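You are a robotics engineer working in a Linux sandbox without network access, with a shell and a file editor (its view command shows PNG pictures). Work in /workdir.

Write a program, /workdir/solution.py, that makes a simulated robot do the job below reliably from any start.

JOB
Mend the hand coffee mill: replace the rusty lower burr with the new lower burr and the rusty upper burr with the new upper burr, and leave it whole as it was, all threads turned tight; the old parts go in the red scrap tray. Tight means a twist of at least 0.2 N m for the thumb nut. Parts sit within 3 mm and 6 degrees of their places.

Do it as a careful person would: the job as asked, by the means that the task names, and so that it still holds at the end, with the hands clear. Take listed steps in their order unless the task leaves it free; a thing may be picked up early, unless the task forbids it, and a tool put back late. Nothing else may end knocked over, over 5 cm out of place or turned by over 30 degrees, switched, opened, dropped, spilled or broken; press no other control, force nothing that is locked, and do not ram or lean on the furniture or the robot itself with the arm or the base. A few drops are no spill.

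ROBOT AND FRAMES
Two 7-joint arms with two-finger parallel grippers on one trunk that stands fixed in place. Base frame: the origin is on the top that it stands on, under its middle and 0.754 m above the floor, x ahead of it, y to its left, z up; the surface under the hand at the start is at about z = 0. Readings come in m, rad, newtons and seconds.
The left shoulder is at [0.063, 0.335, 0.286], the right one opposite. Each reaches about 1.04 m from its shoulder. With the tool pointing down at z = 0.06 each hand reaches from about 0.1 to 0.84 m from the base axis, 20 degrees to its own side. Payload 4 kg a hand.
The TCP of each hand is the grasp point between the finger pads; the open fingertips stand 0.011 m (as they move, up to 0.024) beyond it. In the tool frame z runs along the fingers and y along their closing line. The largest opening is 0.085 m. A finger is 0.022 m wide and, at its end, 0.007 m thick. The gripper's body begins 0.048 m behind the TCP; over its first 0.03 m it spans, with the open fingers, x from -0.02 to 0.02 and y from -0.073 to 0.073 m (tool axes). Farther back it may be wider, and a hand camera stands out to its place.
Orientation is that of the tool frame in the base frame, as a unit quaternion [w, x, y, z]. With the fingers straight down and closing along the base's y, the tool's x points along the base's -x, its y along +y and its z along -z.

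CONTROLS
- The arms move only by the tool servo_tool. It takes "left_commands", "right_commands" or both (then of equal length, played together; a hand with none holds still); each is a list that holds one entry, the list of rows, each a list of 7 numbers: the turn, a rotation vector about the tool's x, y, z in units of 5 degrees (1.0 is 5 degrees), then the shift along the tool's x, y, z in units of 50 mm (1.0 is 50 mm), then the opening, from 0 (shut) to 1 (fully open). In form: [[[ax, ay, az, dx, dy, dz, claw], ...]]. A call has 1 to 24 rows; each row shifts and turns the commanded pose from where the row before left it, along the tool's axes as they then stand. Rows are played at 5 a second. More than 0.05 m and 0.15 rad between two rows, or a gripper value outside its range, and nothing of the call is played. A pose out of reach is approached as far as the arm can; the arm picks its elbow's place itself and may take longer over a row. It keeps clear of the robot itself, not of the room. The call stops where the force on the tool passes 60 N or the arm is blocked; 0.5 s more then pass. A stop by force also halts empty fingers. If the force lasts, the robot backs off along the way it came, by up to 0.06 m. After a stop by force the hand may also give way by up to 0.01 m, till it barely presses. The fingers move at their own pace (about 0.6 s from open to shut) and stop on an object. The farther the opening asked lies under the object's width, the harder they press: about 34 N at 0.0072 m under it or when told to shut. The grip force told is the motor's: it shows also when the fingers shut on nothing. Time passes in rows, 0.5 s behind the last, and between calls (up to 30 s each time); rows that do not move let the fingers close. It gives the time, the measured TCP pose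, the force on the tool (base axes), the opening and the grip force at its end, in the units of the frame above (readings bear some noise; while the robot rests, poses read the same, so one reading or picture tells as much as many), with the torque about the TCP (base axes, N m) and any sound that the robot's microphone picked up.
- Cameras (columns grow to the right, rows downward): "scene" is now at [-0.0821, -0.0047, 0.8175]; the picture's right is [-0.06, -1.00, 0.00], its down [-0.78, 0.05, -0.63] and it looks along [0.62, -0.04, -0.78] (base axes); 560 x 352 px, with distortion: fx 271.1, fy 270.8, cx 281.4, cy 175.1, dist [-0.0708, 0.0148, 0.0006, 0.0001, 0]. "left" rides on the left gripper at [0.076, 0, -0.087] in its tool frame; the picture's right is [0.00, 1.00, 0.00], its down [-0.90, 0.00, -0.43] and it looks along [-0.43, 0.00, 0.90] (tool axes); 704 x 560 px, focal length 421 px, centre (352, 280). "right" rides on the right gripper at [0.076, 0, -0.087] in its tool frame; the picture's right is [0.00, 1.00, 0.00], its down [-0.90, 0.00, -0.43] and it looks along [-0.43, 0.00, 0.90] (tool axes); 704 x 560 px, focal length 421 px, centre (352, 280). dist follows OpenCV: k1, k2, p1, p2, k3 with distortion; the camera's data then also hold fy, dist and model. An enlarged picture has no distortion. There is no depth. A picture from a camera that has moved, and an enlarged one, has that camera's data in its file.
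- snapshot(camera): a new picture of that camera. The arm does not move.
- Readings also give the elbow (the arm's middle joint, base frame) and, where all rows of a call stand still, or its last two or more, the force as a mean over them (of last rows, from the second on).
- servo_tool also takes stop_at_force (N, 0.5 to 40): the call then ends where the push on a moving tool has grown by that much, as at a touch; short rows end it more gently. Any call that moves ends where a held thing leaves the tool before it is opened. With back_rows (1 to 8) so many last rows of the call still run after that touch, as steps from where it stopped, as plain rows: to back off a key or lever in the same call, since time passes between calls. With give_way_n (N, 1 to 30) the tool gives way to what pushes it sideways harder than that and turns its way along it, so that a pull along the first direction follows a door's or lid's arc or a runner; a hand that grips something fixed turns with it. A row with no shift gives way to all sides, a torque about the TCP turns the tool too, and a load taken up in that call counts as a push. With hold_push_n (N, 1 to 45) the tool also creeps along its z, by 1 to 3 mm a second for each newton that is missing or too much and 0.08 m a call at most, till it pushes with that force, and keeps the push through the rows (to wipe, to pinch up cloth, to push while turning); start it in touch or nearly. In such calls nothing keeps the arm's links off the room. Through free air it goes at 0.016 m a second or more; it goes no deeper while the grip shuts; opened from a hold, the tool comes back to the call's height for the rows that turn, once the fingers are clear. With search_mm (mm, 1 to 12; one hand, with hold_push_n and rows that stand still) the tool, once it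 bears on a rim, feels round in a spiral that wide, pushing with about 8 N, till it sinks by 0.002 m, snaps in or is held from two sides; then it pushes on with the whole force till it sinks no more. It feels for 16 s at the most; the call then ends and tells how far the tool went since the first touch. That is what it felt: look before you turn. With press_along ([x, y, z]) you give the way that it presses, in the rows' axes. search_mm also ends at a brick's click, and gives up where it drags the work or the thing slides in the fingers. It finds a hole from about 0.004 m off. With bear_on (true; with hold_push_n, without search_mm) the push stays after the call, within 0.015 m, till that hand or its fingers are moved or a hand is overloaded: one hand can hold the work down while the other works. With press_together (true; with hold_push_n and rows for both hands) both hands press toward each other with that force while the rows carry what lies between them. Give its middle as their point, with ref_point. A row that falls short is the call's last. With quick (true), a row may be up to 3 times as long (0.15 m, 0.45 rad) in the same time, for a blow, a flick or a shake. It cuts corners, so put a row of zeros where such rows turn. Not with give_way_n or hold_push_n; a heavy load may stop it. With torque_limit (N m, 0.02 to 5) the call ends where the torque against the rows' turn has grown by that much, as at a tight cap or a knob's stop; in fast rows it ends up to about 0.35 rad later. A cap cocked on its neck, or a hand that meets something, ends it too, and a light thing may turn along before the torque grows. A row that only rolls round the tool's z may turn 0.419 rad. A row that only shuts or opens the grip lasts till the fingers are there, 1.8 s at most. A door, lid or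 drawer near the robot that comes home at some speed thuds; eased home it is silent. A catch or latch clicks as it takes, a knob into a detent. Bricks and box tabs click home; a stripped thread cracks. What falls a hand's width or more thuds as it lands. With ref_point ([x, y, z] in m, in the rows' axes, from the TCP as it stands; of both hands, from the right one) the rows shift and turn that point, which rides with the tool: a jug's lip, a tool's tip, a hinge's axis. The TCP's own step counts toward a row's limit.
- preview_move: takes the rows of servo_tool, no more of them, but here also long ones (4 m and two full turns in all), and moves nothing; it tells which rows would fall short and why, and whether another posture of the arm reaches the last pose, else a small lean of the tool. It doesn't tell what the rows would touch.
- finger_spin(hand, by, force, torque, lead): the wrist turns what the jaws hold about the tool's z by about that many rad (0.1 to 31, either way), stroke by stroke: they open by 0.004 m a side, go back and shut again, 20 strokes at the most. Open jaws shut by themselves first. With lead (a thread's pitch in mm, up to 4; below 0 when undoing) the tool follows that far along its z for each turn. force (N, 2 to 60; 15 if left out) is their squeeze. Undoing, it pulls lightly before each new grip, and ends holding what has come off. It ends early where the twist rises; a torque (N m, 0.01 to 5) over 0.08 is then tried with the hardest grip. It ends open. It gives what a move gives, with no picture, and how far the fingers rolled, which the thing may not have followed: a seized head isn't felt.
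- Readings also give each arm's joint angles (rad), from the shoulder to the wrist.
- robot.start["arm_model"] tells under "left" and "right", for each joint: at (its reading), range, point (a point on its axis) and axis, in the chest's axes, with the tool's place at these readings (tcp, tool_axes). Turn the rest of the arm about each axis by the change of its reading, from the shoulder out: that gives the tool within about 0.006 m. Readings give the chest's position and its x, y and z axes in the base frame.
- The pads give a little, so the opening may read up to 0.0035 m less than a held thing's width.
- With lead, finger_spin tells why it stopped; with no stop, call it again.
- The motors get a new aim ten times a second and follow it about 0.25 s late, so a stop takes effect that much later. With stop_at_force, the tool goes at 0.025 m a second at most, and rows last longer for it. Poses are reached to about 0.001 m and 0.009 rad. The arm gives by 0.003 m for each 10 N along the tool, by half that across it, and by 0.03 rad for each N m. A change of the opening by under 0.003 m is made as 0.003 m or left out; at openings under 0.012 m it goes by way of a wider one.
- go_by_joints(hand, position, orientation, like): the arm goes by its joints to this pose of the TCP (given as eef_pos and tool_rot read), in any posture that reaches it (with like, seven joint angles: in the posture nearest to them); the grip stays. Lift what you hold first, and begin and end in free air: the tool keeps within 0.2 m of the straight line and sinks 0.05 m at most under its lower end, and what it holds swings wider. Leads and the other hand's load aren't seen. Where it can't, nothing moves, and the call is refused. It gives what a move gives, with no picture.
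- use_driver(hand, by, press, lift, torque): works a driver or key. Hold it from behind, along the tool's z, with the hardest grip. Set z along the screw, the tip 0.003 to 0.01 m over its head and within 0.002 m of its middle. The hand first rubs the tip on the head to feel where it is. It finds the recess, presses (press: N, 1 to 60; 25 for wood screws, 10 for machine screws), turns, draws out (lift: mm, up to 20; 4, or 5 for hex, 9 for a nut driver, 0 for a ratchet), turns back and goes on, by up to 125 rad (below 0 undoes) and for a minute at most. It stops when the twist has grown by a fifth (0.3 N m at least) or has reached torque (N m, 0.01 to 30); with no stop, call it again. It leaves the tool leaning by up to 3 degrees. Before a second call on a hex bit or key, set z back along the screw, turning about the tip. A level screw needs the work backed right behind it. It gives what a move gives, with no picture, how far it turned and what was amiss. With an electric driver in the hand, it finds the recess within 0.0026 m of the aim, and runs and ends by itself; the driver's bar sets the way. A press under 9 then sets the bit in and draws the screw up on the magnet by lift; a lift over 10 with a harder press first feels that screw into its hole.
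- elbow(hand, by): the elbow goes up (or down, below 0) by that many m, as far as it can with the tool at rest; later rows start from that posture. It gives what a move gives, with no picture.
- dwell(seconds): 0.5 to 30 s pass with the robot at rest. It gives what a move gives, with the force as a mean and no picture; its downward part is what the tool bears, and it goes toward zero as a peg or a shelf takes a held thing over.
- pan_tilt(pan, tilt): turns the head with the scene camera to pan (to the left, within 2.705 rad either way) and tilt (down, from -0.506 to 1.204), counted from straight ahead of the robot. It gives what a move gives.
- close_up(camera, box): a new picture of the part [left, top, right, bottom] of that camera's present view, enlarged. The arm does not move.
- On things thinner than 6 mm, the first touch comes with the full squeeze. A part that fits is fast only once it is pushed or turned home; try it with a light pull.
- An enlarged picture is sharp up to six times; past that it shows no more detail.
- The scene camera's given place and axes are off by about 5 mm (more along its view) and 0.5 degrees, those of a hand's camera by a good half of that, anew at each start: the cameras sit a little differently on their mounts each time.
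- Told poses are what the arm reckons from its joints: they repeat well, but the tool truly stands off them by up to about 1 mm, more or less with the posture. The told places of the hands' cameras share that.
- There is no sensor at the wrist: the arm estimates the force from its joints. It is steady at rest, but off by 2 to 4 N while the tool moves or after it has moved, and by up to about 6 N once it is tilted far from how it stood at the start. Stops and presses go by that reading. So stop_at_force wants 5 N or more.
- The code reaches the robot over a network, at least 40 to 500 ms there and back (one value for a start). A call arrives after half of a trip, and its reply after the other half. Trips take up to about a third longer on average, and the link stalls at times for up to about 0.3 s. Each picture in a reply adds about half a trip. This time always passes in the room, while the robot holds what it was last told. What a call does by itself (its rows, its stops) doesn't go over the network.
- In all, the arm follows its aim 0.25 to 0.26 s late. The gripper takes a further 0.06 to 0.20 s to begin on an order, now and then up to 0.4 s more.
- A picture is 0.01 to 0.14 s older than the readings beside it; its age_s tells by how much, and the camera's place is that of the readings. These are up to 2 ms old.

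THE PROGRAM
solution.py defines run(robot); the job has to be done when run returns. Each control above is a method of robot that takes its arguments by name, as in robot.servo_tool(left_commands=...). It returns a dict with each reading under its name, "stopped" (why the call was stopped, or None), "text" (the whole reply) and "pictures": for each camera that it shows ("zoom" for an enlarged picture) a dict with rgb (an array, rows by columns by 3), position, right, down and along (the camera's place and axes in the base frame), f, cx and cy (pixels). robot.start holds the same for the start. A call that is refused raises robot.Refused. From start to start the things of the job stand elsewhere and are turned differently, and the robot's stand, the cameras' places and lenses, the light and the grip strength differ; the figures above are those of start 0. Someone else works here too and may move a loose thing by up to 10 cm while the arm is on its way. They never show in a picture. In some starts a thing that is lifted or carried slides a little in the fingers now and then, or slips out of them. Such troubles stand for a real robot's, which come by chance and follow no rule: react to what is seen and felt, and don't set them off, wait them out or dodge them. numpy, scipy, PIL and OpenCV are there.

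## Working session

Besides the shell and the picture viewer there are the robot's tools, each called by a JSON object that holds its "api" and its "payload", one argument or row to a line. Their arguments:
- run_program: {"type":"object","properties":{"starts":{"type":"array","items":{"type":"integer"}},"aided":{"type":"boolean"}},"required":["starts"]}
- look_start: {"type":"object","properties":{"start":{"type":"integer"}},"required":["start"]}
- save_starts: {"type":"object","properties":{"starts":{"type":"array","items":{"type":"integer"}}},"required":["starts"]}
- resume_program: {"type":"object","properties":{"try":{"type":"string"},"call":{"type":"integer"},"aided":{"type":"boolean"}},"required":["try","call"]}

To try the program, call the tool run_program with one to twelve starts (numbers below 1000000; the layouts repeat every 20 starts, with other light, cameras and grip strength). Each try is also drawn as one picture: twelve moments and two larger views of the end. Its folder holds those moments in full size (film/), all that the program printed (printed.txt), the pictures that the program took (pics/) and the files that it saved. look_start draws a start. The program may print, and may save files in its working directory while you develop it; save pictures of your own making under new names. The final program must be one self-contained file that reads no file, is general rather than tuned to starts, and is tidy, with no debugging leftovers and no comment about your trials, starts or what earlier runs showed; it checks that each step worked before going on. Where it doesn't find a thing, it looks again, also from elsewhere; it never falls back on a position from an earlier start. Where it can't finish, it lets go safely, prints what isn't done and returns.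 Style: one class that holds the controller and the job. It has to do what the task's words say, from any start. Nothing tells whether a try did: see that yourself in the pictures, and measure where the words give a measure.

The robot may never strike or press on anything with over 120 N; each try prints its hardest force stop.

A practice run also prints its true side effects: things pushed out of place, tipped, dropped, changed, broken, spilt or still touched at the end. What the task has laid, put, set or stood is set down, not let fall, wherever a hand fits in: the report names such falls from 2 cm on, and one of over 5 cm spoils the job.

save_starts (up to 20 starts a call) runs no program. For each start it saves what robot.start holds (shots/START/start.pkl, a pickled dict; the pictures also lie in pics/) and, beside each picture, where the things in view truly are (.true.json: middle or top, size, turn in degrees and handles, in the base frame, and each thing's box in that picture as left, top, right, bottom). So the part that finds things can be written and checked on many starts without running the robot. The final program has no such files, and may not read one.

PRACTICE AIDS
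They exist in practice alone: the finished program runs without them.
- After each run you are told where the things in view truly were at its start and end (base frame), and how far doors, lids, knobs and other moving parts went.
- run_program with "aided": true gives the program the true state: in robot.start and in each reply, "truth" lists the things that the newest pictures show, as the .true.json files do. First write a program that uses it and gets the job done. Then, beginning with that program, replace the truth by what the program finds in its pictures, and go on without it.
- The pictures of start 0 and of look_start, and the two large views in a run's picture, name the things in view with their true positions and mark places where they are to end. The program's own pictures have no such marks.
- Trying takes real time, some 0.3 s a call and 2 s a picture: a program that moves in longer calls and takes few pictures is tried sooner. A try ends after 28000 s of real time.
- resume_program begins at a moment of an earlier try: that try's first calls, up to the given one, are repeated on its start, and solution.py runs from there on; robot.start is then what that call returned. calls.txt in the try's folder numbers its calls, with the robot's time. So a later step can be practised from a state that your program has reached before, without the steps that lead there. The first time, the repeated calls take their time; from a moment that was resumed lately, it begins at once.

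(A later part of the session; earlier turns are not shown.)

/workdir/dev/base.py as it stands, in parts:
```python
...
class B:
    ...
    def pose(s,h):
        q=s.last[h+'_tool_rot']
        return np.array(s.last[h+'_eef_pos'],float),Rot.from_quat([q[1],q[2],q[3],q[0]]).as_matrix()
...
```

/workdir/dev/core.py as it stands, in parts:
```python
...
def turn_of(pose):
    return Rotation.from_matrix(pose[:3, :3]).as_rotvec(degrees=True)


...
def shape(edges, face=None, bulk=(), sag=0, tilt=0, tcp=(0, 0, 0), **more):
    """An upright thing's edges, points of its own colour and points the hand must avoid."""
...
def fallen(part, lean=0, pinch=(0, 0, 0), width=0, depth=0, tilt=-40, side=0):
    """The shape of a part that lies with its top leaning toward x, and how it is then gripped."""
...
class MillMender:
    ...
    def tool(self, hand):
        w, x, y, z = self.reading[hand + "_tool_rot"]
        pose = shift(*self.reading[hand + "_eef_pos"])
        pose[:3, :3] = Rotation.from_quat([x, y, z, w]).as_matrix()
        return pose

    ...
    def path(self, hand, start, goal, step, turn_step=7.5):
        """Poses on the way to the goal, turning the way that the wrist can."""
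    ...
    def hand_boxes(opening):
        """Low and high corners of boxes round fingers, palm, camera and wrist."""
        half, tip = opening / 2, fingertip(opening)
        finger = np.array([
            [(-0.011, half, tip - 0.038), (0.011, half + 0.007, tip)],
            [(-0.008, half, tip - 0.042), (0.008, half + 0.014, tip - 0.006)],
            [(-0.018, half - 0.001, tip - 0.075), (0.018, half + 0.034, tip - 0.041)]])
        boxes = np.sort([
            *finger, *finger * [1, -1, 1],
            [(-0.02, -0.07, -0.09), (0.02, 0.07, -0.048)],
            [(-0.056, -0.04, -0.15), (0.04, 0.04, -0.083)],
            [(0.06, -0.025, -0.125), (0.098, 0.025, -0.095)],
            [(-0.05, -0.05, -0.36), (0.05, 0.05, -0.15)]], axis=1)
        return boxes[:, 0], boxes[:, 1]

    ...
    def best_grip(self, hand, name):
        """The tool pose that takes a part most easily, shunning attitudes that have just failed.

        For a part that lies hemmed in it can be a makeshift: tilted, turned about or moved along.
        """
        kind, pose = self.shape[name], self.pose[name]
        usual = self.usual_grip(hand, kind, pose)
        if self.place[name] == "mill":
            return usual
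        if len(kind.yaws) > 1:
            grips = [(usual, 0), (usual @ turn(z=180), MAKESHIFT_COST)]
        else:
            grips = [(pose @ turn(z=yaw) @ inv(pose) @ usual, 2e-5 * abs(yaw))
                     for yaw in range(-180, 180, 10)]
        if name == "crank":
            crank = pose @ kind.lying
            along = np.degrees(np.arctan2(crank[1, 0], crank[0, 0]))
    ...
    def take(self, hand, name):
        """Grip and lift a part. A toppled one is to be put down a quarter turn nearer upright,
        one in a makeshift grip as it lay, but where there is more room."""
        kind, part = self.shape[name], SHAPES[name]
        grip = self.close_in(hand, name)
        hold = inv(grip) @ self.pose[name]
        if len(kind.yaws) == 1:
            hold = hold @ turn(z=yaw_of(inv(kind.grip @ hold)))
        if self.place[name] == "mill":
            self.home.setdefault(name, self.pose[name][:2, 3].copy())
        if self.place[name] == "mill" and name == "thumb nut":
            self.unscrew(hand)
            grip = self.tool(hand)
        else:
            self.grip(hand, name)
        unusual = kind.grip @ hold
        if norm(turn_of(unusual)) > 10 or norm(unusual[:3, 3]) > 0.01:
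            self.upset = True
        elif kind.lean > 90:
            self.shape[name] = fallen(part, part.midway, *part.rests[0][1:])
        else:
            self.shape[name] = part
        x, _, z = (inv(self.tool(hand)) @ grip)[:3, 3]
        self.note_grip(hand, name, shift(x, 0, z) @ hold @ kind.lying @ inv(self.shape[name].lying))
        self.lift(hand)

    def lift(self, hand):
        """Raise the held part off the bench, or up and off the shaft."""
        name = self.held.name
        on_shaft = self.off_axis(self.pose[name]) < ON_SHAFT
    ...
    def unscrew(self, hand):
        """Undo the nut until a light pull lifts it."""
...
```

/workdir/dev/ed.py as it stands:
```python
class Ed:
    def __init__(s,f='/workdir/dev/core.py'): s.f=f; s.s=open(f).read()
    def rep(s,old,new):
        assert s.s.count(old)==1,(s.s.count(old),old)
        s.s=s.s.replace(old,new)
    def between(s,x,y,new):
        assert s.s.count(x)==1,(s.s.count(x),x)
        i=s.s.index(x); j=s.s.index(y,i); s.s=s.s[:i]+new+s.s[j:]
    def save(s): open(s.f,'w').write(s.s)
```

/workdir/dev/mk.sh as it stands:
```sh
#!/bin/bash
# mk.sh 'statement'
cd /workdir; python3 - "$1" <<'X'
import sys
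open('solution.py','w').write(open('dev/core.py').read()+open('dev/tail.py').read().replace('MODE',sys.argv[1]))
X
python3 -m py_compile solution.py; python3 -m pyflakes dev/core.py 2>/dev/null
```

{"api": "run_program", "payload": {
  "starts": [0,2,13,4,5,6],
  "aided": true
}}

```text
start 0: the program ran to its end; ended at 1338 s after 481 calls; force stops 0; side effects: mill crank is still touched; picture: runs/030_start0/film.png
truly, at the start (base frame, m): new lower burr middle [0.486, -0.175, 0.019], turned 176.0 degrees; new upper burr middle [0.545, -0.25, 0.023], turned 90.0 degrees; burr housing middle [0.505, 0.02, 0.139], turned 90.0 degrees; bean hopper middle [0.505, 0.02, 0.191], turned 90.0 degrees; mill crank middle [0.505, 0.064, 0.246], turned 90.0 degrees; thumb nut middle [0.505, 0.02, 0.247], turned 90.0 degrees; rusty upper burr middle [0.505, 0.02, 0.14], turned 90.0 degrees; mill scrap top [0.545, 0.275, 0.016], turned 90.0 degrees; coffee mill leaflet middle [0.175, 0.02, 0.133], turned 90.0 degrees; coffee mill base middle [0.508, 0.02, 0.131], turned 90.0 degrees
truly, at the end (base frame, m): new lower burr middle [0.486, -0.175, 0.019], turned 176.0 degrees; new upper burr middle [0.545, -0.25, 0.023], turned 90.0 degrees; burr housing middle [0.505, 0.019, 0.139], turned 90.0 degrees; bean hopper middle [0.505, 0.019, 0.191], turned 90.0 degrees; mill crank middle [0.479, 0.27, 0.033], turned 99.0 degrees; thumb nut middle [0.386, -0.09, 0.021], turned 31.0 degrees; rusty upper burr middle [0.505, 0.02, 0.14], turned 90.0 degrees; mill scrap top [0.537, 0.285, 0.016], turned 97.0 degrees; red scrap tray middle [0.537, 0.285, 0.025], turned 97.0 degrees; coffee mill base middle [0.508, 0.02, 0.131], turned 90.0 degrees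; oak work board middle [0.48, 0.02, 0.006], turned 90.0 degrees; coffee mill leaflet middle [0.175, 0.02, 0.133], turned 90.0 degrees
DROPPED crank right 2 11  TRUE [0.453, 0.143, 0.024] [0.0, 0.048] yaw -52.0 tilt 104
RECOVERED crank done  TRUE [0.434, 0.191, 0.033] [0.009, 0.057] yaw 135.0 tilt 2
DROPPED crank left 0 7  TRUE [0.469, 0.158, 0.025] [0.005, 0.044] yaw -24.0 tilt 76
RECOVERED crank done  TRUE [0.433, 0.193, 0.033] [0.009, 0.057] yaw 134.0 tilt 2
DROPPED crank left 0 2  TRUE [0.49, 0.278, 0.033] [0.009, 0.057] yaw 94.0 tilt 2
Mishap: the fingers did not close on the crank.
Mishap: the fingers did not close on the crank.
Mishap: the fingers did not close on the crank.
Mishap: the fingers did not close on the crank.
Mishap: the fingers did not close on the crank.
Mishap: the fingers did not close on the crank.
Mishap: the fingers did not close on the crank.
Mishap: the fingers did not close on the crank.
Mishap: the fingers did not close on the crank.
RECOVERED crank failed  TRUE [0.479, 0.271, 0.033] [0.009, 0.057] yaw 99.0 tilt 2

start 2: the program ran to its end; ended at 954 s after 403 calls; force stops 0; side effects: none; picture: runs/030_start2/film.png
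truly, at the start (base frame, m): new lower burr middle [0.711, -0.258, 0.007], turned 14.0 degrees; new upper burr middle [0.595, -0.3, 0.023], turned 90.0 degrees; burr housing middle [0.555, -0.03, 0.139], turned 90.0 degrees; bean hopper middle [0.555, -0.03, 0.191], turned 90.0 degrees; mill crank middle [0.555, 0.014, 0.246], turned 90.0 degrees; thumb nut middle [0.555, -0.03, 0.247], turned 90.0 degrees; mill scrap top [0.595, 0.225, 0.016], turned 90.0 degrees; coffee mill leaflet middle [0.225, -0.03, 0.133], turned 90.0 degrees; coffee mill base middle [0.558, -0.03, 0.131], turned 90.0 degrees; oak work board middle [0.53, -0.03, 0.006], turned 90.0 degrees; icing tip middle [0.18, -0.33, 0.019], turned 99.0 degrees; red scrap tray middle [0.595, 0.225, 0.025], turned 90.0 degrees
truly, at the end (base frame, m): new lower burr middle [0.711, -0.258, 0.007], turned 14.0 degrees; new upper burr middle [0.595, -0.3, 0.023], turned 90.0 degrees; burr housing middle [0.555, -0.03, 0.139], turned 90.0 degrees; bean hopper middle [0.555, -0.031, 0.191], turned 90.0 degrees; mill crank middle [0.555, 0.014, 0.244], turned 91.0 degrees; thumb nut middle [0.515, -0.2, 0.021], turned 32.0 degrees; rusty upper burr middle [0.555, -0.03, 0.14], turned 90.0 degrees; mill scrap top [0.601, 0.28, 0.016], turned 72.0 degrees; coffee mill base middle [0.558, -0.03, 0.131], turned 90.0 degrees; oak work board middle [0.53, -0.03, 0.006], turned 90.0 degrees; red scrap tray middle [0.601, 0.28, 0.025], turned 72.0 degrees; coffee mill leaflet middle [0.225, -0.03, 0.133], turned 90.0 degrees
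Mishap: the thumb nut slipped out of the fingers.
NUT 1 97 None  TRUE [0.555, -0.03, 0.252] [0.243, 0.261] yaw 148.0 tilt 0
DROPPED crank right 8 15  TRUE [0.571, 0.119, 0.046] [0.008, 0.083] yaw -147.0 tilt 19
RECOVERED crank done  TRUE [0.55, 0.116, 0.033] [0.009, 0.057] yaw 175.0 tilt 2
DROPPED crank left 8 16  TRUE [0.563, 0.097, 0.025] [0.005, 0.044] yaw -100.0 tilt 76
Mishap: the crank slipped out of the fingers.
RECOVERED crank done  TRUE [0.544, 0.139, 0.033] [0.009, 0.057] yaw -46.0 tilt 2
DROPPED crank left 0 5  TRUE [0.499, 0.171, 0.025] [0.005, 0.044] yaw 134.0 tilt 76
RECOVERED crank done  TRUE [0.555, 0.014, 0.244] [0.22, 0.269] yaw 91.0 tilt 3

start 13: the program ran to its end; ended at 868 s after 330 calls; force stops 0; side effects: none; picture: runs/030_start13/film.png
truly, at the start (base frame, m): new lower burr middle [0.542, -0.219, 0.019], turned 175.0 degrees; new upper burr middle [0.595, -0.3, 0.023], turned 90.0 degrees; burr housing middle [0.555, -0.03, 0.139], turned 90.0 degrees; bean hopper middle [0.555, -0.03, 0.191], turned 90.0 degrees; mill crank middle [0.555, 0.014, 0.246], turned 90.0 degrees; thumb nut middle [0.555, -0.03, 0.247], turned 90.0 degrees; mill scrap top [0.595, 0.225, 0.016], turned 90.0 degrees; coffee mill leaflet middle [0.225, -0.03, 0.133], turned 90.0 degrees
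truly, at the end (base frame, m): new lower burr middle [0.542, -0.219, 0.019], turned 175.0 degrees; new upper burr middle [0.595, -0.3, 0.023], turned 90.0 degrees; burr housing middle [0.555, -0.03, 0.139], turned 90.0 degrees; bean hopper middle [0.556, -0.032, 0.191], turned 90.0 degrees; mill crank middle [0.555, 0.014, 0.244], turned 90.0 degrees; thumb nut middle [0.434, -0.14, 0.021], turned 31.0 degrees; rusty upper burr middle [0.555, -0.03, 0.14], turned 90.0 degrees; mill scrap top [0.595, 0.226, 0.016], turned 89.0 degrees; coffee mill base middle [0.558, -0.03, 0.131], turned 90.0 degrees; oak work board middle [0.53, -0.03, 0.006], turned 90.0 degrees; red scrap tray middle [0.595, 0.226, 0.025], turned 89.0 degrees; coffee mill leaflet middle [0.225, -0.03, 0.133], turned 90.0 degrees
DROPPED crank right 0 7  TRUE [0.534, 0.213, 0.027] [-0.013, 0.067] yaw 13.0 tilt 156
RECOVERED crank done  TRUE [0.456, 0.205, 0.033] [0.009, 0.057] yaw -90.0 tilt 2
DROPPED crank left 21 11  TRUE [0.49, 0.168, 0.025] [0.005, 0.044] yaw -66.0 tilt 76
RECOVERED crank done  TRUE [0.483, 0.14, 0.033] [0.009, 0.057] yaw 137.0 tilt 2
DROPPED crank left 0 8  TRUE [0.485, 0.144, 0.025] [0.005, 0.044] yaw 155.0 tilt 76
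RECOVERED crank done  TRUE [0.555, 0.014, 0.244] [0.219, 0.269] yaw 90.0 tilt 3

start 4: the program ran to its end; ended at 1068 s after 421 calls; force stops 0; side effects: none; picture: runs/030_start4/film.png
truly, at the start (base frame, m): new lower burr middle [0.46, -0.247, 0.019], turned -100.0 degrees; new upper burr middle [0.545, -0.25, 0.023], turned 90.0 degrees; burr housing middle [0.505, 0.02, 0.139], turned 90.0 degrees; bean hopper middle [0.505, 0.02, 0.191], turned 90.0 degrees; mill crank middle [0.505, 0.064, 0.246], turned 90.0 degrees; thumb nut middle [0.505, 0.02, 0.247], turned 90.0 degrees; rusty upper burr middle [0.505, 0.02, 0.14], turned 90.0 degrees; mill scrap top [0.545, 0.275, 0.016], turned 90.0 degrees; coffee mill leaflet middle [0.175, 0.02, 0.133], turned 90.0 degrees; coffee mill base middle [0.508, 0.02, 0.131], turned 90.0 degrees
truly, at the end (base frame, m): new lower burr middle [0.46, -0.247, 0.019], turned -100.0 degrees; new upper burr middle [0.545, -0.25, 0.023], turned 90.0 degrees; burr housing middle [0.505, 0.02, 0.139], turned 90.0 degrees; bean hopper middle [0.505, 0.019, 0.191], turned 90.0 degrees; mill crank middle [0.504, 0.064, 0.244], turned 90.0 degrees; thumb nut middle [0.425, -0.131, 0.021], turned 31.0 degrees; rusty upper burr middle [0.505, 0.02, 0.14], turned 90.0 degrees; mill scrap top [0.545, 0.276, 0.016], turned 90.0 degrees; coffee mill base middle [0.508, 0.02, 0.131], turned 90.0 degrees; oak work board middle [0.48, 0.02, 0.006], turned 90.0 degrees; red scrap tray middle [0.545, 0.276, 0.025], turned 90.0 degrees; coffee mill leaflet middle [0.175, 0.02, 0.133], turned 90.0 degrees
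DROPPED crank right 9 2  TRUE [0.485, 0.169, 0.025] [0.005, 0.044] yaw -76.0 tilt 76
Mishap: the crank slipped out of the fingers.
RECOVERED crank done  TRUE [0.426, 0.215, 0.033] [0.009, 0.057] yaw -89.0 tilt 2
DROPPED crank left 20 2  TRUE [0.551, 0.132, 0.025] [0.005, 0.044] yaw 172.0 tilt 76
RECOVERED crank done  TRUE [0.421, 0.216, 0.033] [0.009, 0.057] yaw -102.0 tilt 2
DROPPED crank left 5 0  TRUE [0.49, 0.17, 0.023] [-0.018, 0.063] yaw -91.0 tilt 153
RECOVERED crank done  TRUE [0.504, 0.064, 0.244] [0.22, 0.269] yaw 90.0 tilt 3

start 5: the program ran to its end; ended at 866 s after 336 calls; force stops 0; side effects: none; picture: runs/030_start5/film.png
truly, at the start (base frame, m): new lower burr middle [0.564, -0.226, 0.019], turned 166.0 degrees; new upper burr middle [0.595, -0.3, 0.023], turned 90.0 degrees; burr housing middle [0.555, -0.03, 0.139], turned 90.0 degrees; bean hopper middle [0.555, -0.03, 0.191], turned 90.0 degrees; mill crank middle [0.555, 0.014, 0.246], turned 90.0 degrees; thumb nut middle [0.555, -0.03, 0.247], turned 90.0 degrees; rusty upper burr middle [0.555, -0.03, 0.14], turned 90.0 degrees; mill scrap top [0.595, 0.225, 0.016], turned 90.0 degrees; coffee mill leaflet middle [0.225, -0.03, 0.133], turned 90.0 degrees
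truly, at the end (base frame, m): new lower burr middle [0.564, -0.226, 0.019], turned 166.0 degrees; new upper burr middle [0.595, -0.3, 0.023], turned 90.0 degrees; burr housing middle [0.555, -0.03, 0.139], turned 90.0 degrees; bean hopper middle [0.555, -0.032, 0.191], turned 90.0 degrees; mill crank middle [0.554, 0.014, 0.245], turned 91.0 degrees; thumb nut middle [0.475, -0.18, 0.021], turned 31.0 degrees; rusty upper burr middle [0.555, -0.03, 0.14], turned 90.0 degrees; mill scrap top [0.595, 0.226, 0.016], turned 90.0 degrees; coffee mill base middle [0.557, -0.03, 0.131], turned 90.0 degrees; oak work board middle [0.53, -0.03, 0.006], turned 90.0 degrees; red scrap tray middle [0.595, 0.226, 0.025], turned 90.0 degrees; coffee mill leaflet middle [0.225, -0.03, 0.133], turned 90.0 degrees
DROPPED crank right 21 4  TRUE [0.563, 0.075, 0.031] [0.005, 0.057] yaw 153.0 tilt 79
RECOVERED crank done  TRUE [0.454, 0.225, 0.033] [0.009, 0.057] yaw -89.0 tilt 2
DROPPED crank left 0 3  TRUE [0.468, 0.158, 0.025] [0.005, 0.044] yaw 120.0 tilt 76
RECOVERED crank done  TRUE [0.494, 0.163, 0.033] [0.009, 0.057] yaw -29.0 tilt 2
DROPPED crank left 0 14  TRUE [0.58, 0.138, 0.04] [0.005, 0.074] yaw -113.0 tilt 82
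RECOVERED crank done  TRUE [0.554, 0.014, 0.245] [0.221, 0.268] yaw 91.0 tilt 2

start 6: the program ran to its end; ended at 661 s after 278 calls; force stops 0; side effects: none; picture: runs/030_start6/film.png
truly, at the start (base frame, m): new lower burr middle [0.518, -0.262, 0.019], turned -162.0 degrees; new upper burr middle [0.595, -0.3, 0.023], turned 90.0 degrees; burr housing middle [0.555, -0.03, 0.139], turned 90.0 degrees; bean hopper middle [0.555, -0.03, 0.191], turned 90.0 degrees; mill crank middle [0.555, 0.014, 0.246], turned 90.0 degrees; thumb nut middle [0.555, -0.03, 0.247], turned 90.0 degrees; mill scrap top [0.595, 0.225, 0.016], turned 90.0 degrees; coffee mill leaflet middle [0.225, -0.03, 0.133], turned 90.0 degrees; coffee mill base middle [0.558, -0.03, 0.131], turned 90.0 degrees; oak work board middle [0.53, -0.03, 0.006], turned 90.0 degrees; icing tip middle [0.18, -0.33, 0.019], turned 99.0 degrees; red scrap tray middle [0.595, 0.225, 0.025], turned 90.0 degrees
truly, at the end (base frame, m): new lower burr middle [0.518, -0.262, 0.019], turned -162.0 degrees; new upper burr middle [0.595, -0.3, 0.023], turned 90.0 degrees; burr housing middle [0.555, -0.03, 0.139], turned 90.0 degrees; bean hopper middle [0.555, -0.03, 0.191], turned 91.0 degrees; mill crank middle [0.555, 0.014, 0.244], turned 91.0 degrees; thumb nut middle [0.476, -0.18, 0.021], turned 32.0 degrees; rusty upper burr middle [0.555, -0.03, 0.14], turned 90.0 degrees; mill scrap top [0.595, 0.225, 0.016], turned 90.0 degrees; coffee mill base middle [0.558, -0.03, 0.131], turned 90.0 degrees; oak work board middle [0.53, -0.03, 0.006], turned 90.0 degrees; red scrap tray middle [0.595, 0.225, 0.025], turned 90.0 degrees; coffee mill leaflet middle [0.225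, -0.03, 0.133], turned 90.0 degrees
DROPPED crank right 0 5  TRUE [0.618, 0.093, 0.024] [0.005, 0.042] yaw -173.0 tilt 75
RECOVERED crank done  TRUE [0.489, 0.139, 0.033] [0.009, 0.057] yaw -38.0 tilt 2
RIG FAILED the crank slipped out of the fingers
RECOVERED crank done  TRUE [0.48, 0.151, 0.033] [0.009, 0.057] yaw -32.0 tilt 2
DROPPED crank left 28 14  TRUE [0.506, 0.156, 0.025] [0.005, 0.044] yaw -71.0 tilt 76
RECOVERED crank done  TRUE [0.555, 0.014, 0.244] [0.22, 0.269] yaw 91.0 tilt 3
```

```bash
cd /workdir && grep -n "DROPPED" runs/030_start0/log.txt; n=$(grep -n "DROPPED" runs/030_start0/log.txt | tail -1 | cut -d: -f1); sed -n "$n,\$p" runs/030_start0/log.txt | cut -c1-230 | head -70; grep "FIT.*tray" runs/030_start2/log.txt | cut -c1-200 | head
```

```text
275:DROPPED crank right 2 11  TRUE [0.453, 0.143, 0.024] [0.0, 0.048] yaw -52.0 tilt 104
339:DROPPED crank left 0 7  TRUE [0.469, 0.158, 0.025] [0.005, 0.044] yaw -24.0 tilt 76
386:DROPPED crank left 0 2  TRUE [0.49, 0.278, 0.033] [0.009, 0.057] yaw 94.0 tilt 2
DROPPED crank left 0 2  TRUE [0.49, 0.278, 0.033] [0.009, 0.057] yaw 94.0 tilt 2
STEP bring ('right', 'crank', 'mill') call 266 cpu 62
  [267] t761.6 rt1074 l back_off.feel [504.1  42.6 346.7] h-89.8 e [-0.1  0.1  0.3] [-0.1 -0.1  0. ] F [-1.4, 0.9, -0.9] Tz -0.09 w 0.018 j [ 0.6  0.5  0.2  1.1 -0.1  1.6  1.1] el [22.9 21.  65.2] 
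  [268] t765.7 rt1078 l stand_by.travel [449.7 370.5 359.5] h-59.9 e [-0.3  0.5 -0.5] [-0.1  0.   0.1] F [-1.3, 0.3, -0.8] Tz 0.04 w 0.018 j [-0.5  0.1 -0.   1.7 -0.4  1.4  1.6] el [10.3 35.8 70.3] 
  [272] t780.9 rt1091 r track_down.travel [504.3  41.2 310.2] h-89.9 e [ 0.1 -0.1  0.2] [-0.3 -0.2 -0.1] F [0.4, -0.1, -1.2] Tz -0.07 w 0.018 j [ 0.9  0.7  0.4  0.9 -0.3  1.6 -2.1] el [ 23.8 -12.5  60.7] 
 FIT [273] crank sup 0.46 col 0.04 [504.2  20.1 224. ] lean 0.0 yaw -81.8 moved [-0.1 -0.2  0. ] TRUE [0.49, 0.278, 0.033] [0.009, 0.057] yaw 94.0 tilt 2
  [277] t794.5 rt1104 r look_at.travel [496.6  19.1 409.6] h69.8 e [0.  0.3 0.3] [-0.   0.1 -0.2] F [0.9, -1.1, -3.2] Tz -0.01 w 0.018 j [ 0.5  0.3  0.   1.2 -0.3  1.3  0.7] el [ 18.2 -26.4  68.3] 
 FIT [279] tray sup 0.42 col 0.65 [546.9 279.4  12.2] lean 0.1 yaw 90.0 moved [-1.1  3.9  0.2] TRUE [0.549, 0.281, 0.025] [0.012, 0.038] yaw 90.0 tilt 0
 FIT [280] tray sup 0.43 col 0.69 [546.8 279.5  12.1] lean 0.0 yaw 89.9 moved [-11.8   2.    0.1] TRUE [0.549, 0.281, 0.025] [0.012, 0.038] yaw 90.0 tilt 0
 FIT [281] tray sup 0.41 col 0.63 [546.8 279.4  12.3] lean 0.1 yaw 89.9 moved [-10.6   2.8   0.3] TRUE [0.549, 0.281, 0.025] [0.012, 0.038] yaw 90.0 tilt 0
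 FIT [282] tray sup 0.42 col 0.66 [546.8 279.5  12.1] lean 0.0 yaw 90.0 moved [3.7 5.1 0.1] TRUE [0.549, 0.281, 0.025] [0.012, 0.038] yaw 90.0 tilt 0
  [283] t800.8 rt1112 r look_at.travel [481.6 198.4 374.7] h69.8 e [ 0.2  0.1 -0.6] [-0.   0.3 -0.2] F [1.9, -1.3, -1.8] Tz 0.2 w 0.018 j [ 1.   0.6  0.3  0.9 -0.4  1.3  0.5] el [ 20.5 -13.4  62.9] 
  [285] t806.5 rt1117 r look_at.travel [419.3  28.  311.6] h69.8 e [-0.2 -0.3 -0.3] [ 0.   0.1 -0.2] F [2.2, -0.4, -6.1] Tz 0.21 w 0.018 j [-0.6  0.4 -1.3  2.1 -1.1  0.2  1.8] el [ 19.5 -42.5  67.3] 
LIES [284] crank True 0 [490.8 233.3  12.8] lean 2.1 yaw -86.0 [(0.39, 160, 94), (0.4, 80, 0), (0.6, 0, -86)] cpu 9 TRUE [0.49, 0.278, 0.033] [0.009, 0.057] yaw 94.0 tilt 2
  [287] t820.4 rt1142 r stand_by.travel [ 450.2 -370.3  360. ] h60.2 e [ 0.2 -0.3  0. ] [ 0.2 -0.2  0.2] F [2.5, 0.4, -2.9] Tz 0.19 w 0.018 j [-0.6  0.1 -0.1  1.6 -0.4  1.3  1.6] el [ 10.1 -36.2  70.3] 
  [288] t823.3 rt1145 l find.travel [489.8 255.  309.9] h-86.0 e [-0.  -0.1 -0.1] [ 0.2  0.1 -0. ] F [-1.8, 0.9, 1.5] Tz -0.13 w 0.018 j [ 0.1  0.3 -0.   1.5 -0.   1.4  1.4] el [19.3 31.8 68.5] 
  [289] t825.2 rt1146 l travel.move [490.  255.3  98.7] h-86.0 e [0.2 0.2 0.1] [0.  0.1 0. ] F [-1.9, 0.5, 1.3] Tz 0.02 w 0.036 j [ 0.1  0.6 -0.   1.8 -0.   0.8  1.4] el [28.7 31.  63.9] 
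 FIT [290] crank sup 0.88 col 1.00 [492.4 233.6  11.7] lean 0.0 yaw -86.1 moved [ 1.5  0.3 -0.3] TRUE [0.49, 0.278, 0.033] [0.009, 0.057] yaw 94.0 tilt 2
  [291] t827.4 rt1149 l travel.move [490.4 254.5  83.1] h-86.0 e [-0.5 -0.1 -0.1] [-0.3 -0.   0.1] F [-0.5, -0.5, 0.5] Tz 0.18 w 0.036 j [ 0.1  0.6 -0.   1.9  0.   0.7  1.3] el [29.4 30.  63.4] 
  [292] t831.5 rt1153 l close_in.feel [491.1 254.3  39. ] h-86.0 e [ 0.2 -0.3  0.8] [ 0.1 -0.1  0.1] F [-0.6, 0.4, 1.3] Tz -0.04 w 0.036 j [ 0.2  0.7 -0.   1.9  0.   0.6  1.3] el [32.3 29.1 61.2] 
  [293] t837.5 rt1172 l grip.fingers [491.  254.2  39.7] h-86.2 e [ 0.1 -0.4  1.5] [ 0.1 -0.1 -0.1] F [0.3, 0.5, 4.5] Tz -0.04 w 0.0204 j [ 0.2  0.7 -0.   1.9  0.   0.6  1.3] el [32.2 29.1 61.2] 
Mishap: the fingers did not close on the crank.
  [294] t838.8 rt1178 l back_off.fingers [490.5 254.1  39.2] h-86.2 e [-0.4 -0.5  1. ] [ 0.1 -0.1 -0.1] F [-1.5, 0.0, 3.0] Tz 0.04 w 0.03 j [ 0.2  0.7 -0.   1.9  0.   0.6  1.3] el [32.3 29.1 61.2] 
  [295] t841.4 rt1183 l back_off.feel [490.8 254.1  78.6] h-86.2 e [-0.1 -0.5  0.4] [ 0.1 -0.1 -0.1] F [0.3, 0.0, 0.3] Tz -0.13 w 0.0304 j [ 0.2  0.6 -0.   1.9  0.   0.7  1.3] el [29.7 29.7 63.2] 
  [296] t843.7 rt1185 l travel.move [490.5 254.6 310. ] h-86.2 e [-0.4 -0.  -0. ] [ 0.  -0.2 -0.1] F [-0.4, 0.8, -0.7] Tz 0.11 w 0.0304 j [ 0.2  0.3 -0.   1.5  0.   1.4  1.3] el [18.8 31.4 68.6] 
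  [297] t846.0 rt1187 l look_at.travel [491.3 287.6 408.4] h-90.2 e [-0.1  0.3 -0. ] [ 0.1 -0.1 -0.2] F [-0.4, 1.1, -1.2] Tz -0.06 w 0.0304 j [-0.3  0.3 -0.1  1.3 -0.4  1.7  1.7] el [18.1 36.7 68.7] 
 FIT [299] tray sup 0.73 col 0.89 [543.6 282.1  12.1] lean 0.1 yaw 93.6 moved [-0.2  2.   0.1] TRUE [0.544, 0.283, 0.025] [0.012, 0.038] yaw 93.0 tilt 0
  [300] t848.8 rt1191 l travel.move [488.2 288.5 374.7] h-90.1 e [-0.1  0.4  0.3] [ 0.  -0.  -0.1] F [-1.5, 0.1, -0.4] Tz -0.07 w 0.0304 j [-0.3  0.3 -0.1  1.4 -0.4  1.6  1.8] el [18.  36.7 68.7] 
  [302] t852.3 rt1195 l look_at.travel [488.  468.9 310.4] h-90.1 e [-0.3  0.5 -0.2] [-0.1 -0.1 -0.1] F [-1.6, 0.8, -0.7] Tz 0.22 w 0.0304 j [-0.9  0.8 -0.3  1.2 -0.5  1.8  2.2] el [23.7 56.2 58.9] 
LIES [301] crank True 0 [490.1 232.   12.5] lean 3.6 yaw -84.9 [(0.46, 160, 95), (0.4, 80, 3), (0.75, 0, -85)] cpu 9 TRUE [0.486, 0.278, 0.033] [0.009, 0.057] yaw 95.0 tilt 2
  [305] t866.9 rt1216 l find.travel [488.1 254.7 310.6] h-85.0 e [-0.2  0.2  0.6] [-0.  -0.  -0.1] F [-0.5, 1.4, 1.2] Tz 0.02 w 0.0304 j [ 0.1  0.3 -0.1  1.5 -0.   1.3  1.4] el [18.6 32.5 68.7] 
  [306] t869.0 rt1218 l travel.move [488.1 255.   97. ] h-85.0 e [-0.2  0.5 -0.7] [-0.1  0.  -0.1] F [-1.5, 0.3, 1.6] Tz -0.02 w 0.0364 j [ 0.1  0.6 -0.   1.9 -0.1  0.7  1.4] el [28.5 31.5 64.1] 
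 FIT [307] crank sup 0.88 col 1.00 [489.9 233.9  11.5] lean 0.0 yaw -84.8 moved [-0.2  1.9 -0.5] TRUE [0.486, 0.278, 0.033] [0.009, 0.057] yaw 95.0 tilt 2
  [308] t871.2 rt1221 l travel.move [488.  255.   83.6] h-84.9 e [-0.   0.2  0.6] [-0.2 -0.1 -0.1] F [-0.2, 0.8, 0.8] Tz 0.04 w 0.0364 j [ 0.2  0.6  0.   1.9 -0.   0.7  1.3] el [29.1 29.6 63.6] 
  [309] t875.3 rt1226 l close_in.feel [488.2 255.3  38.6] h-84.9 e [0.2 0.5 0.6] [-0.2 -0.1 -0.1] F [-0.2, -0.1, 3.6] Tz 0.13 w 0.0364 j [ 0.2  0.7 -0.   1.9  0.   0.6  1.3] el [32.2 29.2 61.3] 
  [310] t881.3 rt1248 l grip.fingers [489.5 255.   39.9] h-85.1 e [1.5 0.2 1.9] [-0.1 -0.3 -0.3] F [0.6, -0.2, 4.6] Tz -0.07 w 0.0204 j [ 0.2  0.7 -0.   1.9  0.   0.6  1.3] el [32.1 29.2 61.4] 
Mishap: the fingers did not close on the crank.
  [311] t883.0 rt1253 l back_off.fingers [489.5 255.   39.8] h-85.1 e [1.5 0.2 1.8] [-0.1 -0.3 -0.3] F [0.0, -0.5, 0.2] Tz -0.01 w 0.0304 j [ 0.2  0.7 -0.   1.9  0.   0.6  1.3] el [32.1 29.2 61.4] 
  [312] t885.6 rt1256 l back_off.feel [488.  255.1  78.3] h-84.8 e [-0.   0.3  0.3] [-0.1 -0.  -0. ] F [-1.0, 0.3, -0.3] Tz -0.03 w 0.0304 j [ 0.2  0.6 -0.   1.9  0.   0.7  1.3] el [29.6 29.7 63.3] 
  [313] t887.9 rt1258 l travel.move [487.6 255.5 310.3] h-84.8 e [-0.4  0.7  0.3] [-0.2 -0.1 -0. ] F [0.9, 0.3, 0.0] Tz 0.04 w 0.0304 j [ 0.1  0.3 -0.   1.5  0.   1.4  1.3] el [18.6 31.7 68.7] 
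  [314] t890.3 rt1260 l look_at.travel [488.1 287.2 408.7] h-90.2 e [-0.3 -0.3  0.3] [ 0.  -0.2 -0.2] F [-2.0, -0.5, -0.1] Tz 0.13 w 0.0304 j [-0.2  0.3 -0.   1.3 -0.4  1.7  1.8] el [17.8 36.4 68.8] 
 FIT [316] tray sup 0.73 col 0.84 [539.9 282.   11.9] lean 0.1 yaw 93.7 moved [ 0.6  2.9 -0.1] TRUE [0.54, 0.283, 0.025] [0.012, 0.038] yaw 94.0 tilt 0
  [317] t893.2 rt1264 l travel.move [486.7 289.6 374.9] h-90.2 e [-0.6  0.2  0.5] [-0.1 -0.1 -0.2] F [-0.5, 1.3, 0.7] Tz 0.03 w 0.0304 j [-0.2  0.3 -0.   1.4 -0.4  1.6  1.8] el [17.9 36.5 68.8] 
  [319] t896.6 rt1267 l look_at.travel [487.3 470.4 310.4] h-89.9 e [ 0.   0.6 -0.2] [ 0.1 -0.1  0.1] F [-2.9, 0.9, -0.2] Tz 0.37 w 0.0304 j [-0.9  0.8 -0.3  1.2 -0.5  1.8  2.2] el [23.5 56.3 58.9] 
LIES [318] crank True 0 [489.4 232.1  12.3] lean 3.5 yaw -83.6 [(0.4, 160, 96), (0.39, 80, 4), (0.73, 0, -83)] cpu 9 TRUE [0.484, 0.278, 0.033] [0.009, 0.057] yaw 96.0 tilt 2
  [325] t925.2 rt1302 l find.travel [486.3 254.  309.7] h96.3 e [-0.5 -0.5 -0.3] [ 0.3 -0.2 -0.1] F [-1.3, 0.5, 1.3] Tz 0.03 w 0.0304 j [ 0.1  0.3 -0.1  1.5 -0.   1.3 -1.8] el [18.  32.5 68.9] 
  [326] t927.1 rt1303 l travel.move [486.7 254.6  97.1] h96.3 e [-0.1  0.1 -0.4] [-0.2 -0.1 -0.1] F [-0.5, 1.0, -0.1] Tz 0.03 w 0.0364 j [ 0.1  0.6 -0.1  1.9 -0.   0.7 -1.8] el [28.1 31.8 64.4] 
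 FIT [327] crank sup 0.84 col 1.00 [489.2 233.2  11.8] lean 0.0 yaw -83.7 moved [-0.2  1.1 -0.2] TRUE [0.484, 0.278, 0.033] [0.009, 0.057] yaw 96.0 tilt 2
  [328] t930.1 rt1307 l travel.move [486.  254.6 310.5] h96.3 e [-0.8  0.1  0.5] [-0.3 -0.4 -0.2] F [-1.1, 0.2, 1.4] Tz 0.04 w 0.0364 j [ 0.1  0.3 -0.   1.5 -0.1  1.3 -1.8] el [17.8 32.4 69. ] 
  [335] t951.5 rt1326 l close_in.travel [472.6 314.7 310. ] h-173.4 e [-0.2  0.3 -0. ] [-0.1  0.1  0.2] F [-1.5, 0.1, 0.6] Tz 0.2 w 0.0364 j [ 0.2 -0.   0.1  2.   0.1  0.8  2.9] el [ 5.3 33.7 70.7] 
  [336] t953.5 rt1328 l travel.move [472.2 313.8 109.2] h-173.4 e [-0.6 -0.6 -0. ] [-0.1  0.1  0.2] F [-1.0, 0.1, 1.1] Tz -0.15 w 0.0364 j [ 0.3  0.4  0.2  2.3  0.3 -0.   2.6] el [21.3 29.1 67.6] 
  [337] t957.6 rt1331 l close_in.feel [473.3 314.1  64.3] h-173.4 e [ 0.5 -0.3  0.1] [-0.   0.   0.2] F [-0.9, -0.3, 2.0] Tz 0.02 w 0.0364 j [ 0.3  0.5  0.3  2.4  0.3 -0.2  2.6] el [26.5 26.7 64.8] 
  [338] t959.0 rt1334 l grip.fingers [473.1 314.2  64. ] h-173.4 e [ 0.3 -0.2 -0.2] [-0.1  0.1  0.2] F [-0.7, -0.4, 2.1] Tz 0.01 w 0.0248 j [ 0.3  0.5  0.3  2.4  0.3 -0.2  2.6] el [26.5 26.6 64.8] 
Mishap: the fingers did not close on the crank.
  [339] t960.4 rt1337 l back_off.fingers [473.  314.1  64. ] h-173.4 e [ 0.2 -0.3 -0.2] [-0.1  0.1  0.2] F [-0.8, -0.3, 2.0] Tz 0.0 w 0.0344 j [ 0.3  0.5  0.3  2.4  0.3 -0.2  2.6] el [26.5 26.6 64.7] 
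  [340] t963.0 rt1339 l back_off.feel [473.3 314.3 104.6] h-173.4 e [ 0.5 -0.1  0.4] [-0.1  0.1  0.2] F [-1.3, 1.9, 0.0] Tz -0.25 w 0.0344 j [ 0.3  0.4  0.2  2.3  0.3 -0.   2.6] el [21.9 28.8 67.3] 
  [341] t965.2 rt1342 l travel.move [472.7 314.2 309.8] h-173.4 e [-0.1 -0.2 -0.2] [-0.1  0.1  0.2] F [-1.2, 0.2, 1.6] Tz -0.06 w 0.0344 j [ 0.  -0.  -0.1  2.   0.1  0.8  2.9] el [ 5.3 33.6 70.7] 
  [344] t972.2 rt1348 l look_at.travel [487.  286.9 408.6] h-89.9 e [-0.1  0.2  0.2] [-0.1 -0.1  0.1] F [-2.4, 0.7, -1.3] Tz 0.12 w 0.0344 j [-0.3  0.3 -0.2  1.3 -0.4  1.6  1.7] el [17.5 37.5 68.8] 
 FIT [346] tray sup 0.72 col 0.80 [540.  281.7  11.9] lean 0.1 yaw 93.8 moved [-0.4  3.4 -0.1] TRUE [0.54, 0.283, 0.025] [0.012, 0.038] yaw 93.0 tilt 0
  [347] t975.1 rt1351 l travel.move [487.5 284.7 374.4] h-90.0 e [-0.8 -0.2 -0. ] [-0.1  0.1 -0. ] F [-1.8, 0.2, 1.5] Tz 0.01 w 0.0344 j [-0.3  0.3 -0.2  1.4 -0.4  1.5  1.7] el [17.8 37.6 68.7] 
  [349] t978.4 rt1355 l look_at.travel [488.1 465.6 310.5] h-90.1 e [-0.2  0.4 -0.1] [ 0.   0.  -0.1] F [-2.0, 1.4, -1.6] Tz 0.22 w 0.0344 j [-0.9  0.8 -0.3  1.2 -0.5  1.8  2.2] el [23.7 56.  59. ] 
LIES [348] crank True 0 [489.4 229.4  12.1] lean 3.9 yaw -83.6 [(0.41, 160, 96), (0.39, 80, 4), (0.71, 0, -84)] cpu 10 TRUE [0.485, 0.276, 0.033] [0.009, 0.057] yaw 96.0 tilt 2
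  [355] t1007.2 rt1390 l find.travel [487.  251.4 309.3] h96.6 e [ 0.1 -0.6 -0.7] [-0.2 -0.   0.1] F [-0.2, 0.8, 0.5] Tz 0.04 w 0.0344 j [ 0.1  0.3 -0.   1.5 -0.1  1.3 -1.8] el [18.3 32.3 68.8] 
  [356] t1009.2 rt1392 l travel.move [487.  252.5  96.9] h96.6 e [ 0.1  0.5 -0.2] [-0.1  0.1  0.1] F [0.2, 0.3, 1.0] Tz 0.0 w 0.0344 j [ 0.1  0.6 -0.1  1.9 -0.1  0.7 -1.8] el [28.3 31.6 64.2] 
 FIT [357] crank sup 0.84 col 1.00 [489.3 230.4  11.8] lean 0.0 yaw -83.5 moved [-0.1  1.  -0.2] TRUE [0.485, 0.276, 0.033] [0.009, 0.057] yaw 96.0 tilt 2
  [358] t1012.3 rt1396 l travel.move [486.1 251.9 310.4] h96.4 e [-0.8 -0.1  0.4] [-0.1 -0.2 -0. ] F [0.3, 0.7, 0.1] Tz -0.02 w 0.0344 j [ 0.1  0.3 -0.   1.5 -0.1  1.3 -1.8] el [18.1 32.2 68.9] 
  [361] t1020.1 rt1402 l close_in.travel [472.3 311.6 310.1] h6.6 e [-0.4  0.1  0.1] [0.1 0.  0.1] F [-1.6, 0.4, 1.8] Tz 0.0 w 0.0344 j [-0.2 -0.  -0.3  2.   0.1  0.8 -0.3] el [ 5.3 33.4 70.7] 
  [362] t1022.2 rt1404 l travel.move [472.5 311.2 109.3] h6.6 e [-0.2 -0.3  0.1] [-0.1  0.1  0.1] F [-2.6, 0.6, 0.1] Tz 0.1 w 0.0344 j [ 0.3  0.4  0.2  2.3  0.7  0.  -0.9] el [21.2 28.8 67.6] 
  [363] t1026.4 rt1408 l close_in.feel [473.1 311.3  64.2] h6.6 e [ 0.4 -0.2 -0. ] [-0.1  0.1  0.1] F [-2.2, 0.7, 2.4] Tz 0.0 w 0.0344 j [ 0.5  0.6  0.5  2.4  0.7 -0.2 -0.9] el [26.2 23.3 64.2] 
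  [364] t1027.9 rt1411 l grip.fingers [473.2 311.5  64.4] h6.6 e [ 0.5 -0.   0.2] [0.1 0.  0.1] F [-2.0, 0.8, 2.2] Tz 0.07 w 0.0248 j [ 0.5  0.6  0.5  2.4  0.7 -0.2 -0.9] el [26.2 23.3 64.2] 
 FIT [51] tray sup 0.69 col 0.75 [594.9 224.4  10.7] lean 0.0 yaw 89.7 moved [ 2.9  2.8 -1.3] TRUE [0.595, 0.225, 0.025] [0.012, 0.038] yaw 90.0 tilt 0
 FIT [138] tray sup 0.53 col 0.83 [596.6 224.1  12.4] lean 0.1 yaw 90.0 moved [-0.4  3.7  0.4] TRUE [0.595, 0.226, 0.025] [0.012, 0.038] yaw 90.0 tilt 0
 FIT [171] tray sup 0.59 col 0.80 [596.  226.1  11.4] lean 0.0 yaw 89.8 moved [-0.8  1.8 -0.6] TRUE [0.595, 0.226, 0.025] [0.012, 0.038] yaw 90.0 tilt 0
 FIT [206] tray sup 0.15 col 0.29 [549.2 279.1  11.8] lean 0.0 yaw 162.3 moved [ 2.6 -2.3 -0.2] TRUE [0.6, 0.28, 0.025] [0.012, 0.038] yaw 72.0 tilt 0
 FIT [207] tray sup 0.24 col 0.30 [624.8 254.   11.9] lean 0.0 yaw -3.0 moved [-12.7  -4.   -0.1] TRUE [0.6, 0.28, 0.025] [0.012, 0.038] yaw 72.0 tilt 0
 FIT [208] tray sup 0.29 col 0.32 [626.4 254.8  12. ] lean 0.0 yaw -1.3 moved [-7.1 -5.5  0. ] TRUE [0.6, 0.28, 0.025] [0.012, 0.038] yaw 72.0 tilt 0
 FIT [209] tray sup 0.15 col 0.43 [540.6 286.3  12.1] lean 0.0 yaw 138.0 moved [-0.8  1.7  0.1] TRUE [0.6, 0.28, 0.025] [0.012, 0.038] yaw 72.0 tilt 0
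 FIT [234] tray sup 0.65 col 0.38 [601.4 279.8  10.7] lean 0.1 yaw 71.9 moved [-4.   6.3 -1.3] TRUE [0.6, 0.28, 0.025] [0.012, 0.038] yaw 72.0 tilt 0
 FIT [302] tray sup 0.59 col 0.77 [602.9 279.5  11.3] lean 0.0 yaw 71.9 moved [ 2.   4.2 -0.7] TRUE [0.6, 0.28, 0.025] [0.012, 0.038] yaw 72.0 tilt 0
 FIT [339] tray sup 0.21 col 0.11 [561.6 273.7  12. ] lean 0.0 yaw 162.0 moved [13.6 -6.4  0. ] TRUE [0.601, 0.28, 0.025] [0.012, 0.038] yaw 72.0 tilt 0
```

View /workdir/runs/030_start0/film.png

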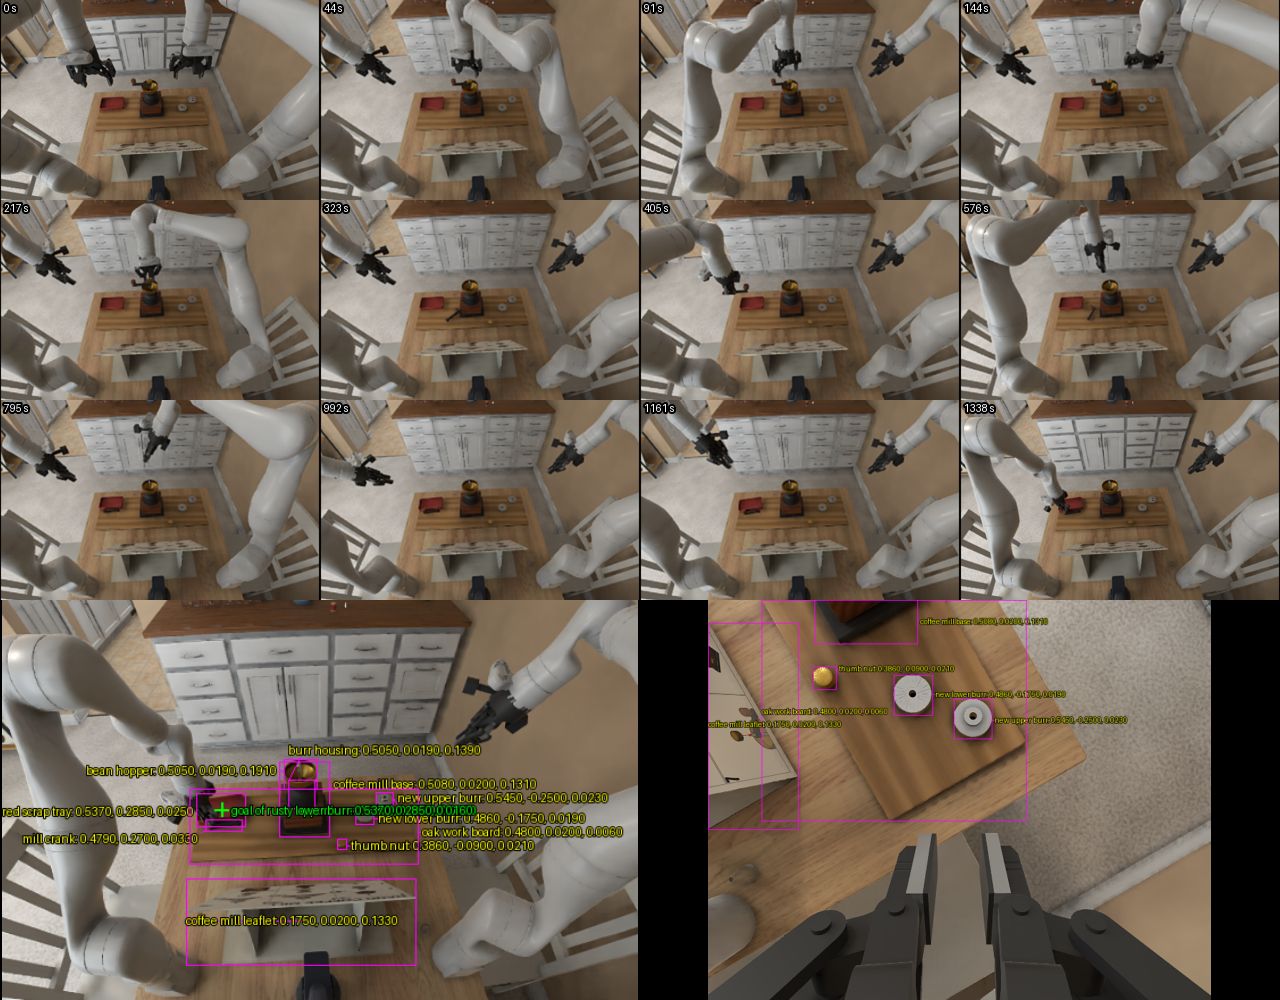

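```bash
cd /workdir && python3 - <<'X'
import sys; sys.path.insert(0,'dev')
from ed import Ed
e=Ed()
e.rep('''        """Low and high corners of boxes round fingers, palm, camera and wrist."""''',
'''        """Low and high corners of boxes round the fingers, their gap, palm, camera and wrist."""''')
e.rep('''            *finger, *finger * [1, -1, 1],
''','''            *finger, *finger * [1, -1, 1],
            [(-0.011, -half, tip - 0.038), (0.011, half, tip)],
''')
e.between('''        if self.place[name] == "mill":
            self.home.setdefault(name''','''        x, _, z = (inv(self.tool(hand)) @ grip)''','''        unusual = kind.grip @ hold
        makeshift = norm(turn_of(unusual)) > 10 or norm(unusual[:3, 3]) > 0.01
        self.upset = self.upset or makeshift
        if self.place[name] == "mill":
            self.home.setdefault(name, self.pose[name][:2, 3].copy())
        if self.place[name] == "mill" and name == "thumb nut":
            self.unscrew(hand)
            grip = self.tool(hand)
        else:
            self.grip(hand, name)
        if not makeshift:
            turned_over = kind.lean > 90
            self.shape[name] = fallen(part, part.midway, *part.rests[0][1:]) if turned_over else part
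''')
e.save()
X
awk 'length>100' dev/core.py; sed -n '/    def take/,/def lift/p' dev/core.py
```

```text
            self.shape[name] = fallen(part, part.midway, *part.rests[0][1:]) if turned_over else part
    def take(self, hand, name):
        """Grip and lift a part. A toppled one is to be put down a quarter turn nearer upright,
        one in a makeshift grip as it lay, but where there is more room."""
        kind, part = self.shape[name], SHAPES[name]
        grip = self.close_in(hand, name)
        hold = inv(grip) @ self.pose[name]
        if len(kind.yaws) == 1:
            hold = hold @ turn(z=yaw_of(inv(kind.grip @ hold)))
        unusual = kind.grip @ hold
        makeshift = norm(turn_of(unusual)) > 10 or norm(unusual[:3, 3]) > 0.01
        self.upset = self.upset or makeshift
        if self.place[name] == "mill":
            self.home.setdefault(name, self.pose[name][:2, 3].copy())
        if self.place[name] == "mill" and name == "thumb nut":
            self.unscrew(hand)
            grip = self.tool(hand)
        else:
            self.grip(hand, name)
        if not makeshift:
            turned_over = kind.lean > 90
            self.shape[name] = fallen(part, part.midway, *part.rests[0][1:]) if turned_over else part
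        x, _, z = (inv(self.tool(hand)) @ grip)[:3, 3]
        self.note_grip(hand, name, shift(x, 0, z) @ hold @ kind.lying @ inv(self.shape[name].lying))
        self.lift(hand)

    def lift(self, hand):
```

```bash
cd /workdir && python3 - <<'X'
import sys; sys.path.insert(0,'dev')
from ed import Ed
e=Ed()
e.rep('''        if not makeshift:
            turned_over = kind.lean > 90
            self.shape[name] = fallen(part, part.midway, *part.rests[0][1:]) if turned_over else part
''','''        if not makeshift and kind.lean > 90:
            self.shape[name] = fallen(part, part.midway, *part.rests[0][1:])
        elif not makeshift:
            self.shape[name] = part
''')
e.save()
X
awk 'length>100' dev/core.py; dev/mk.sh 'globals().update(LOST=2, ATTEMPTS=9); m.tumble()'
```

```text
(no output)
```

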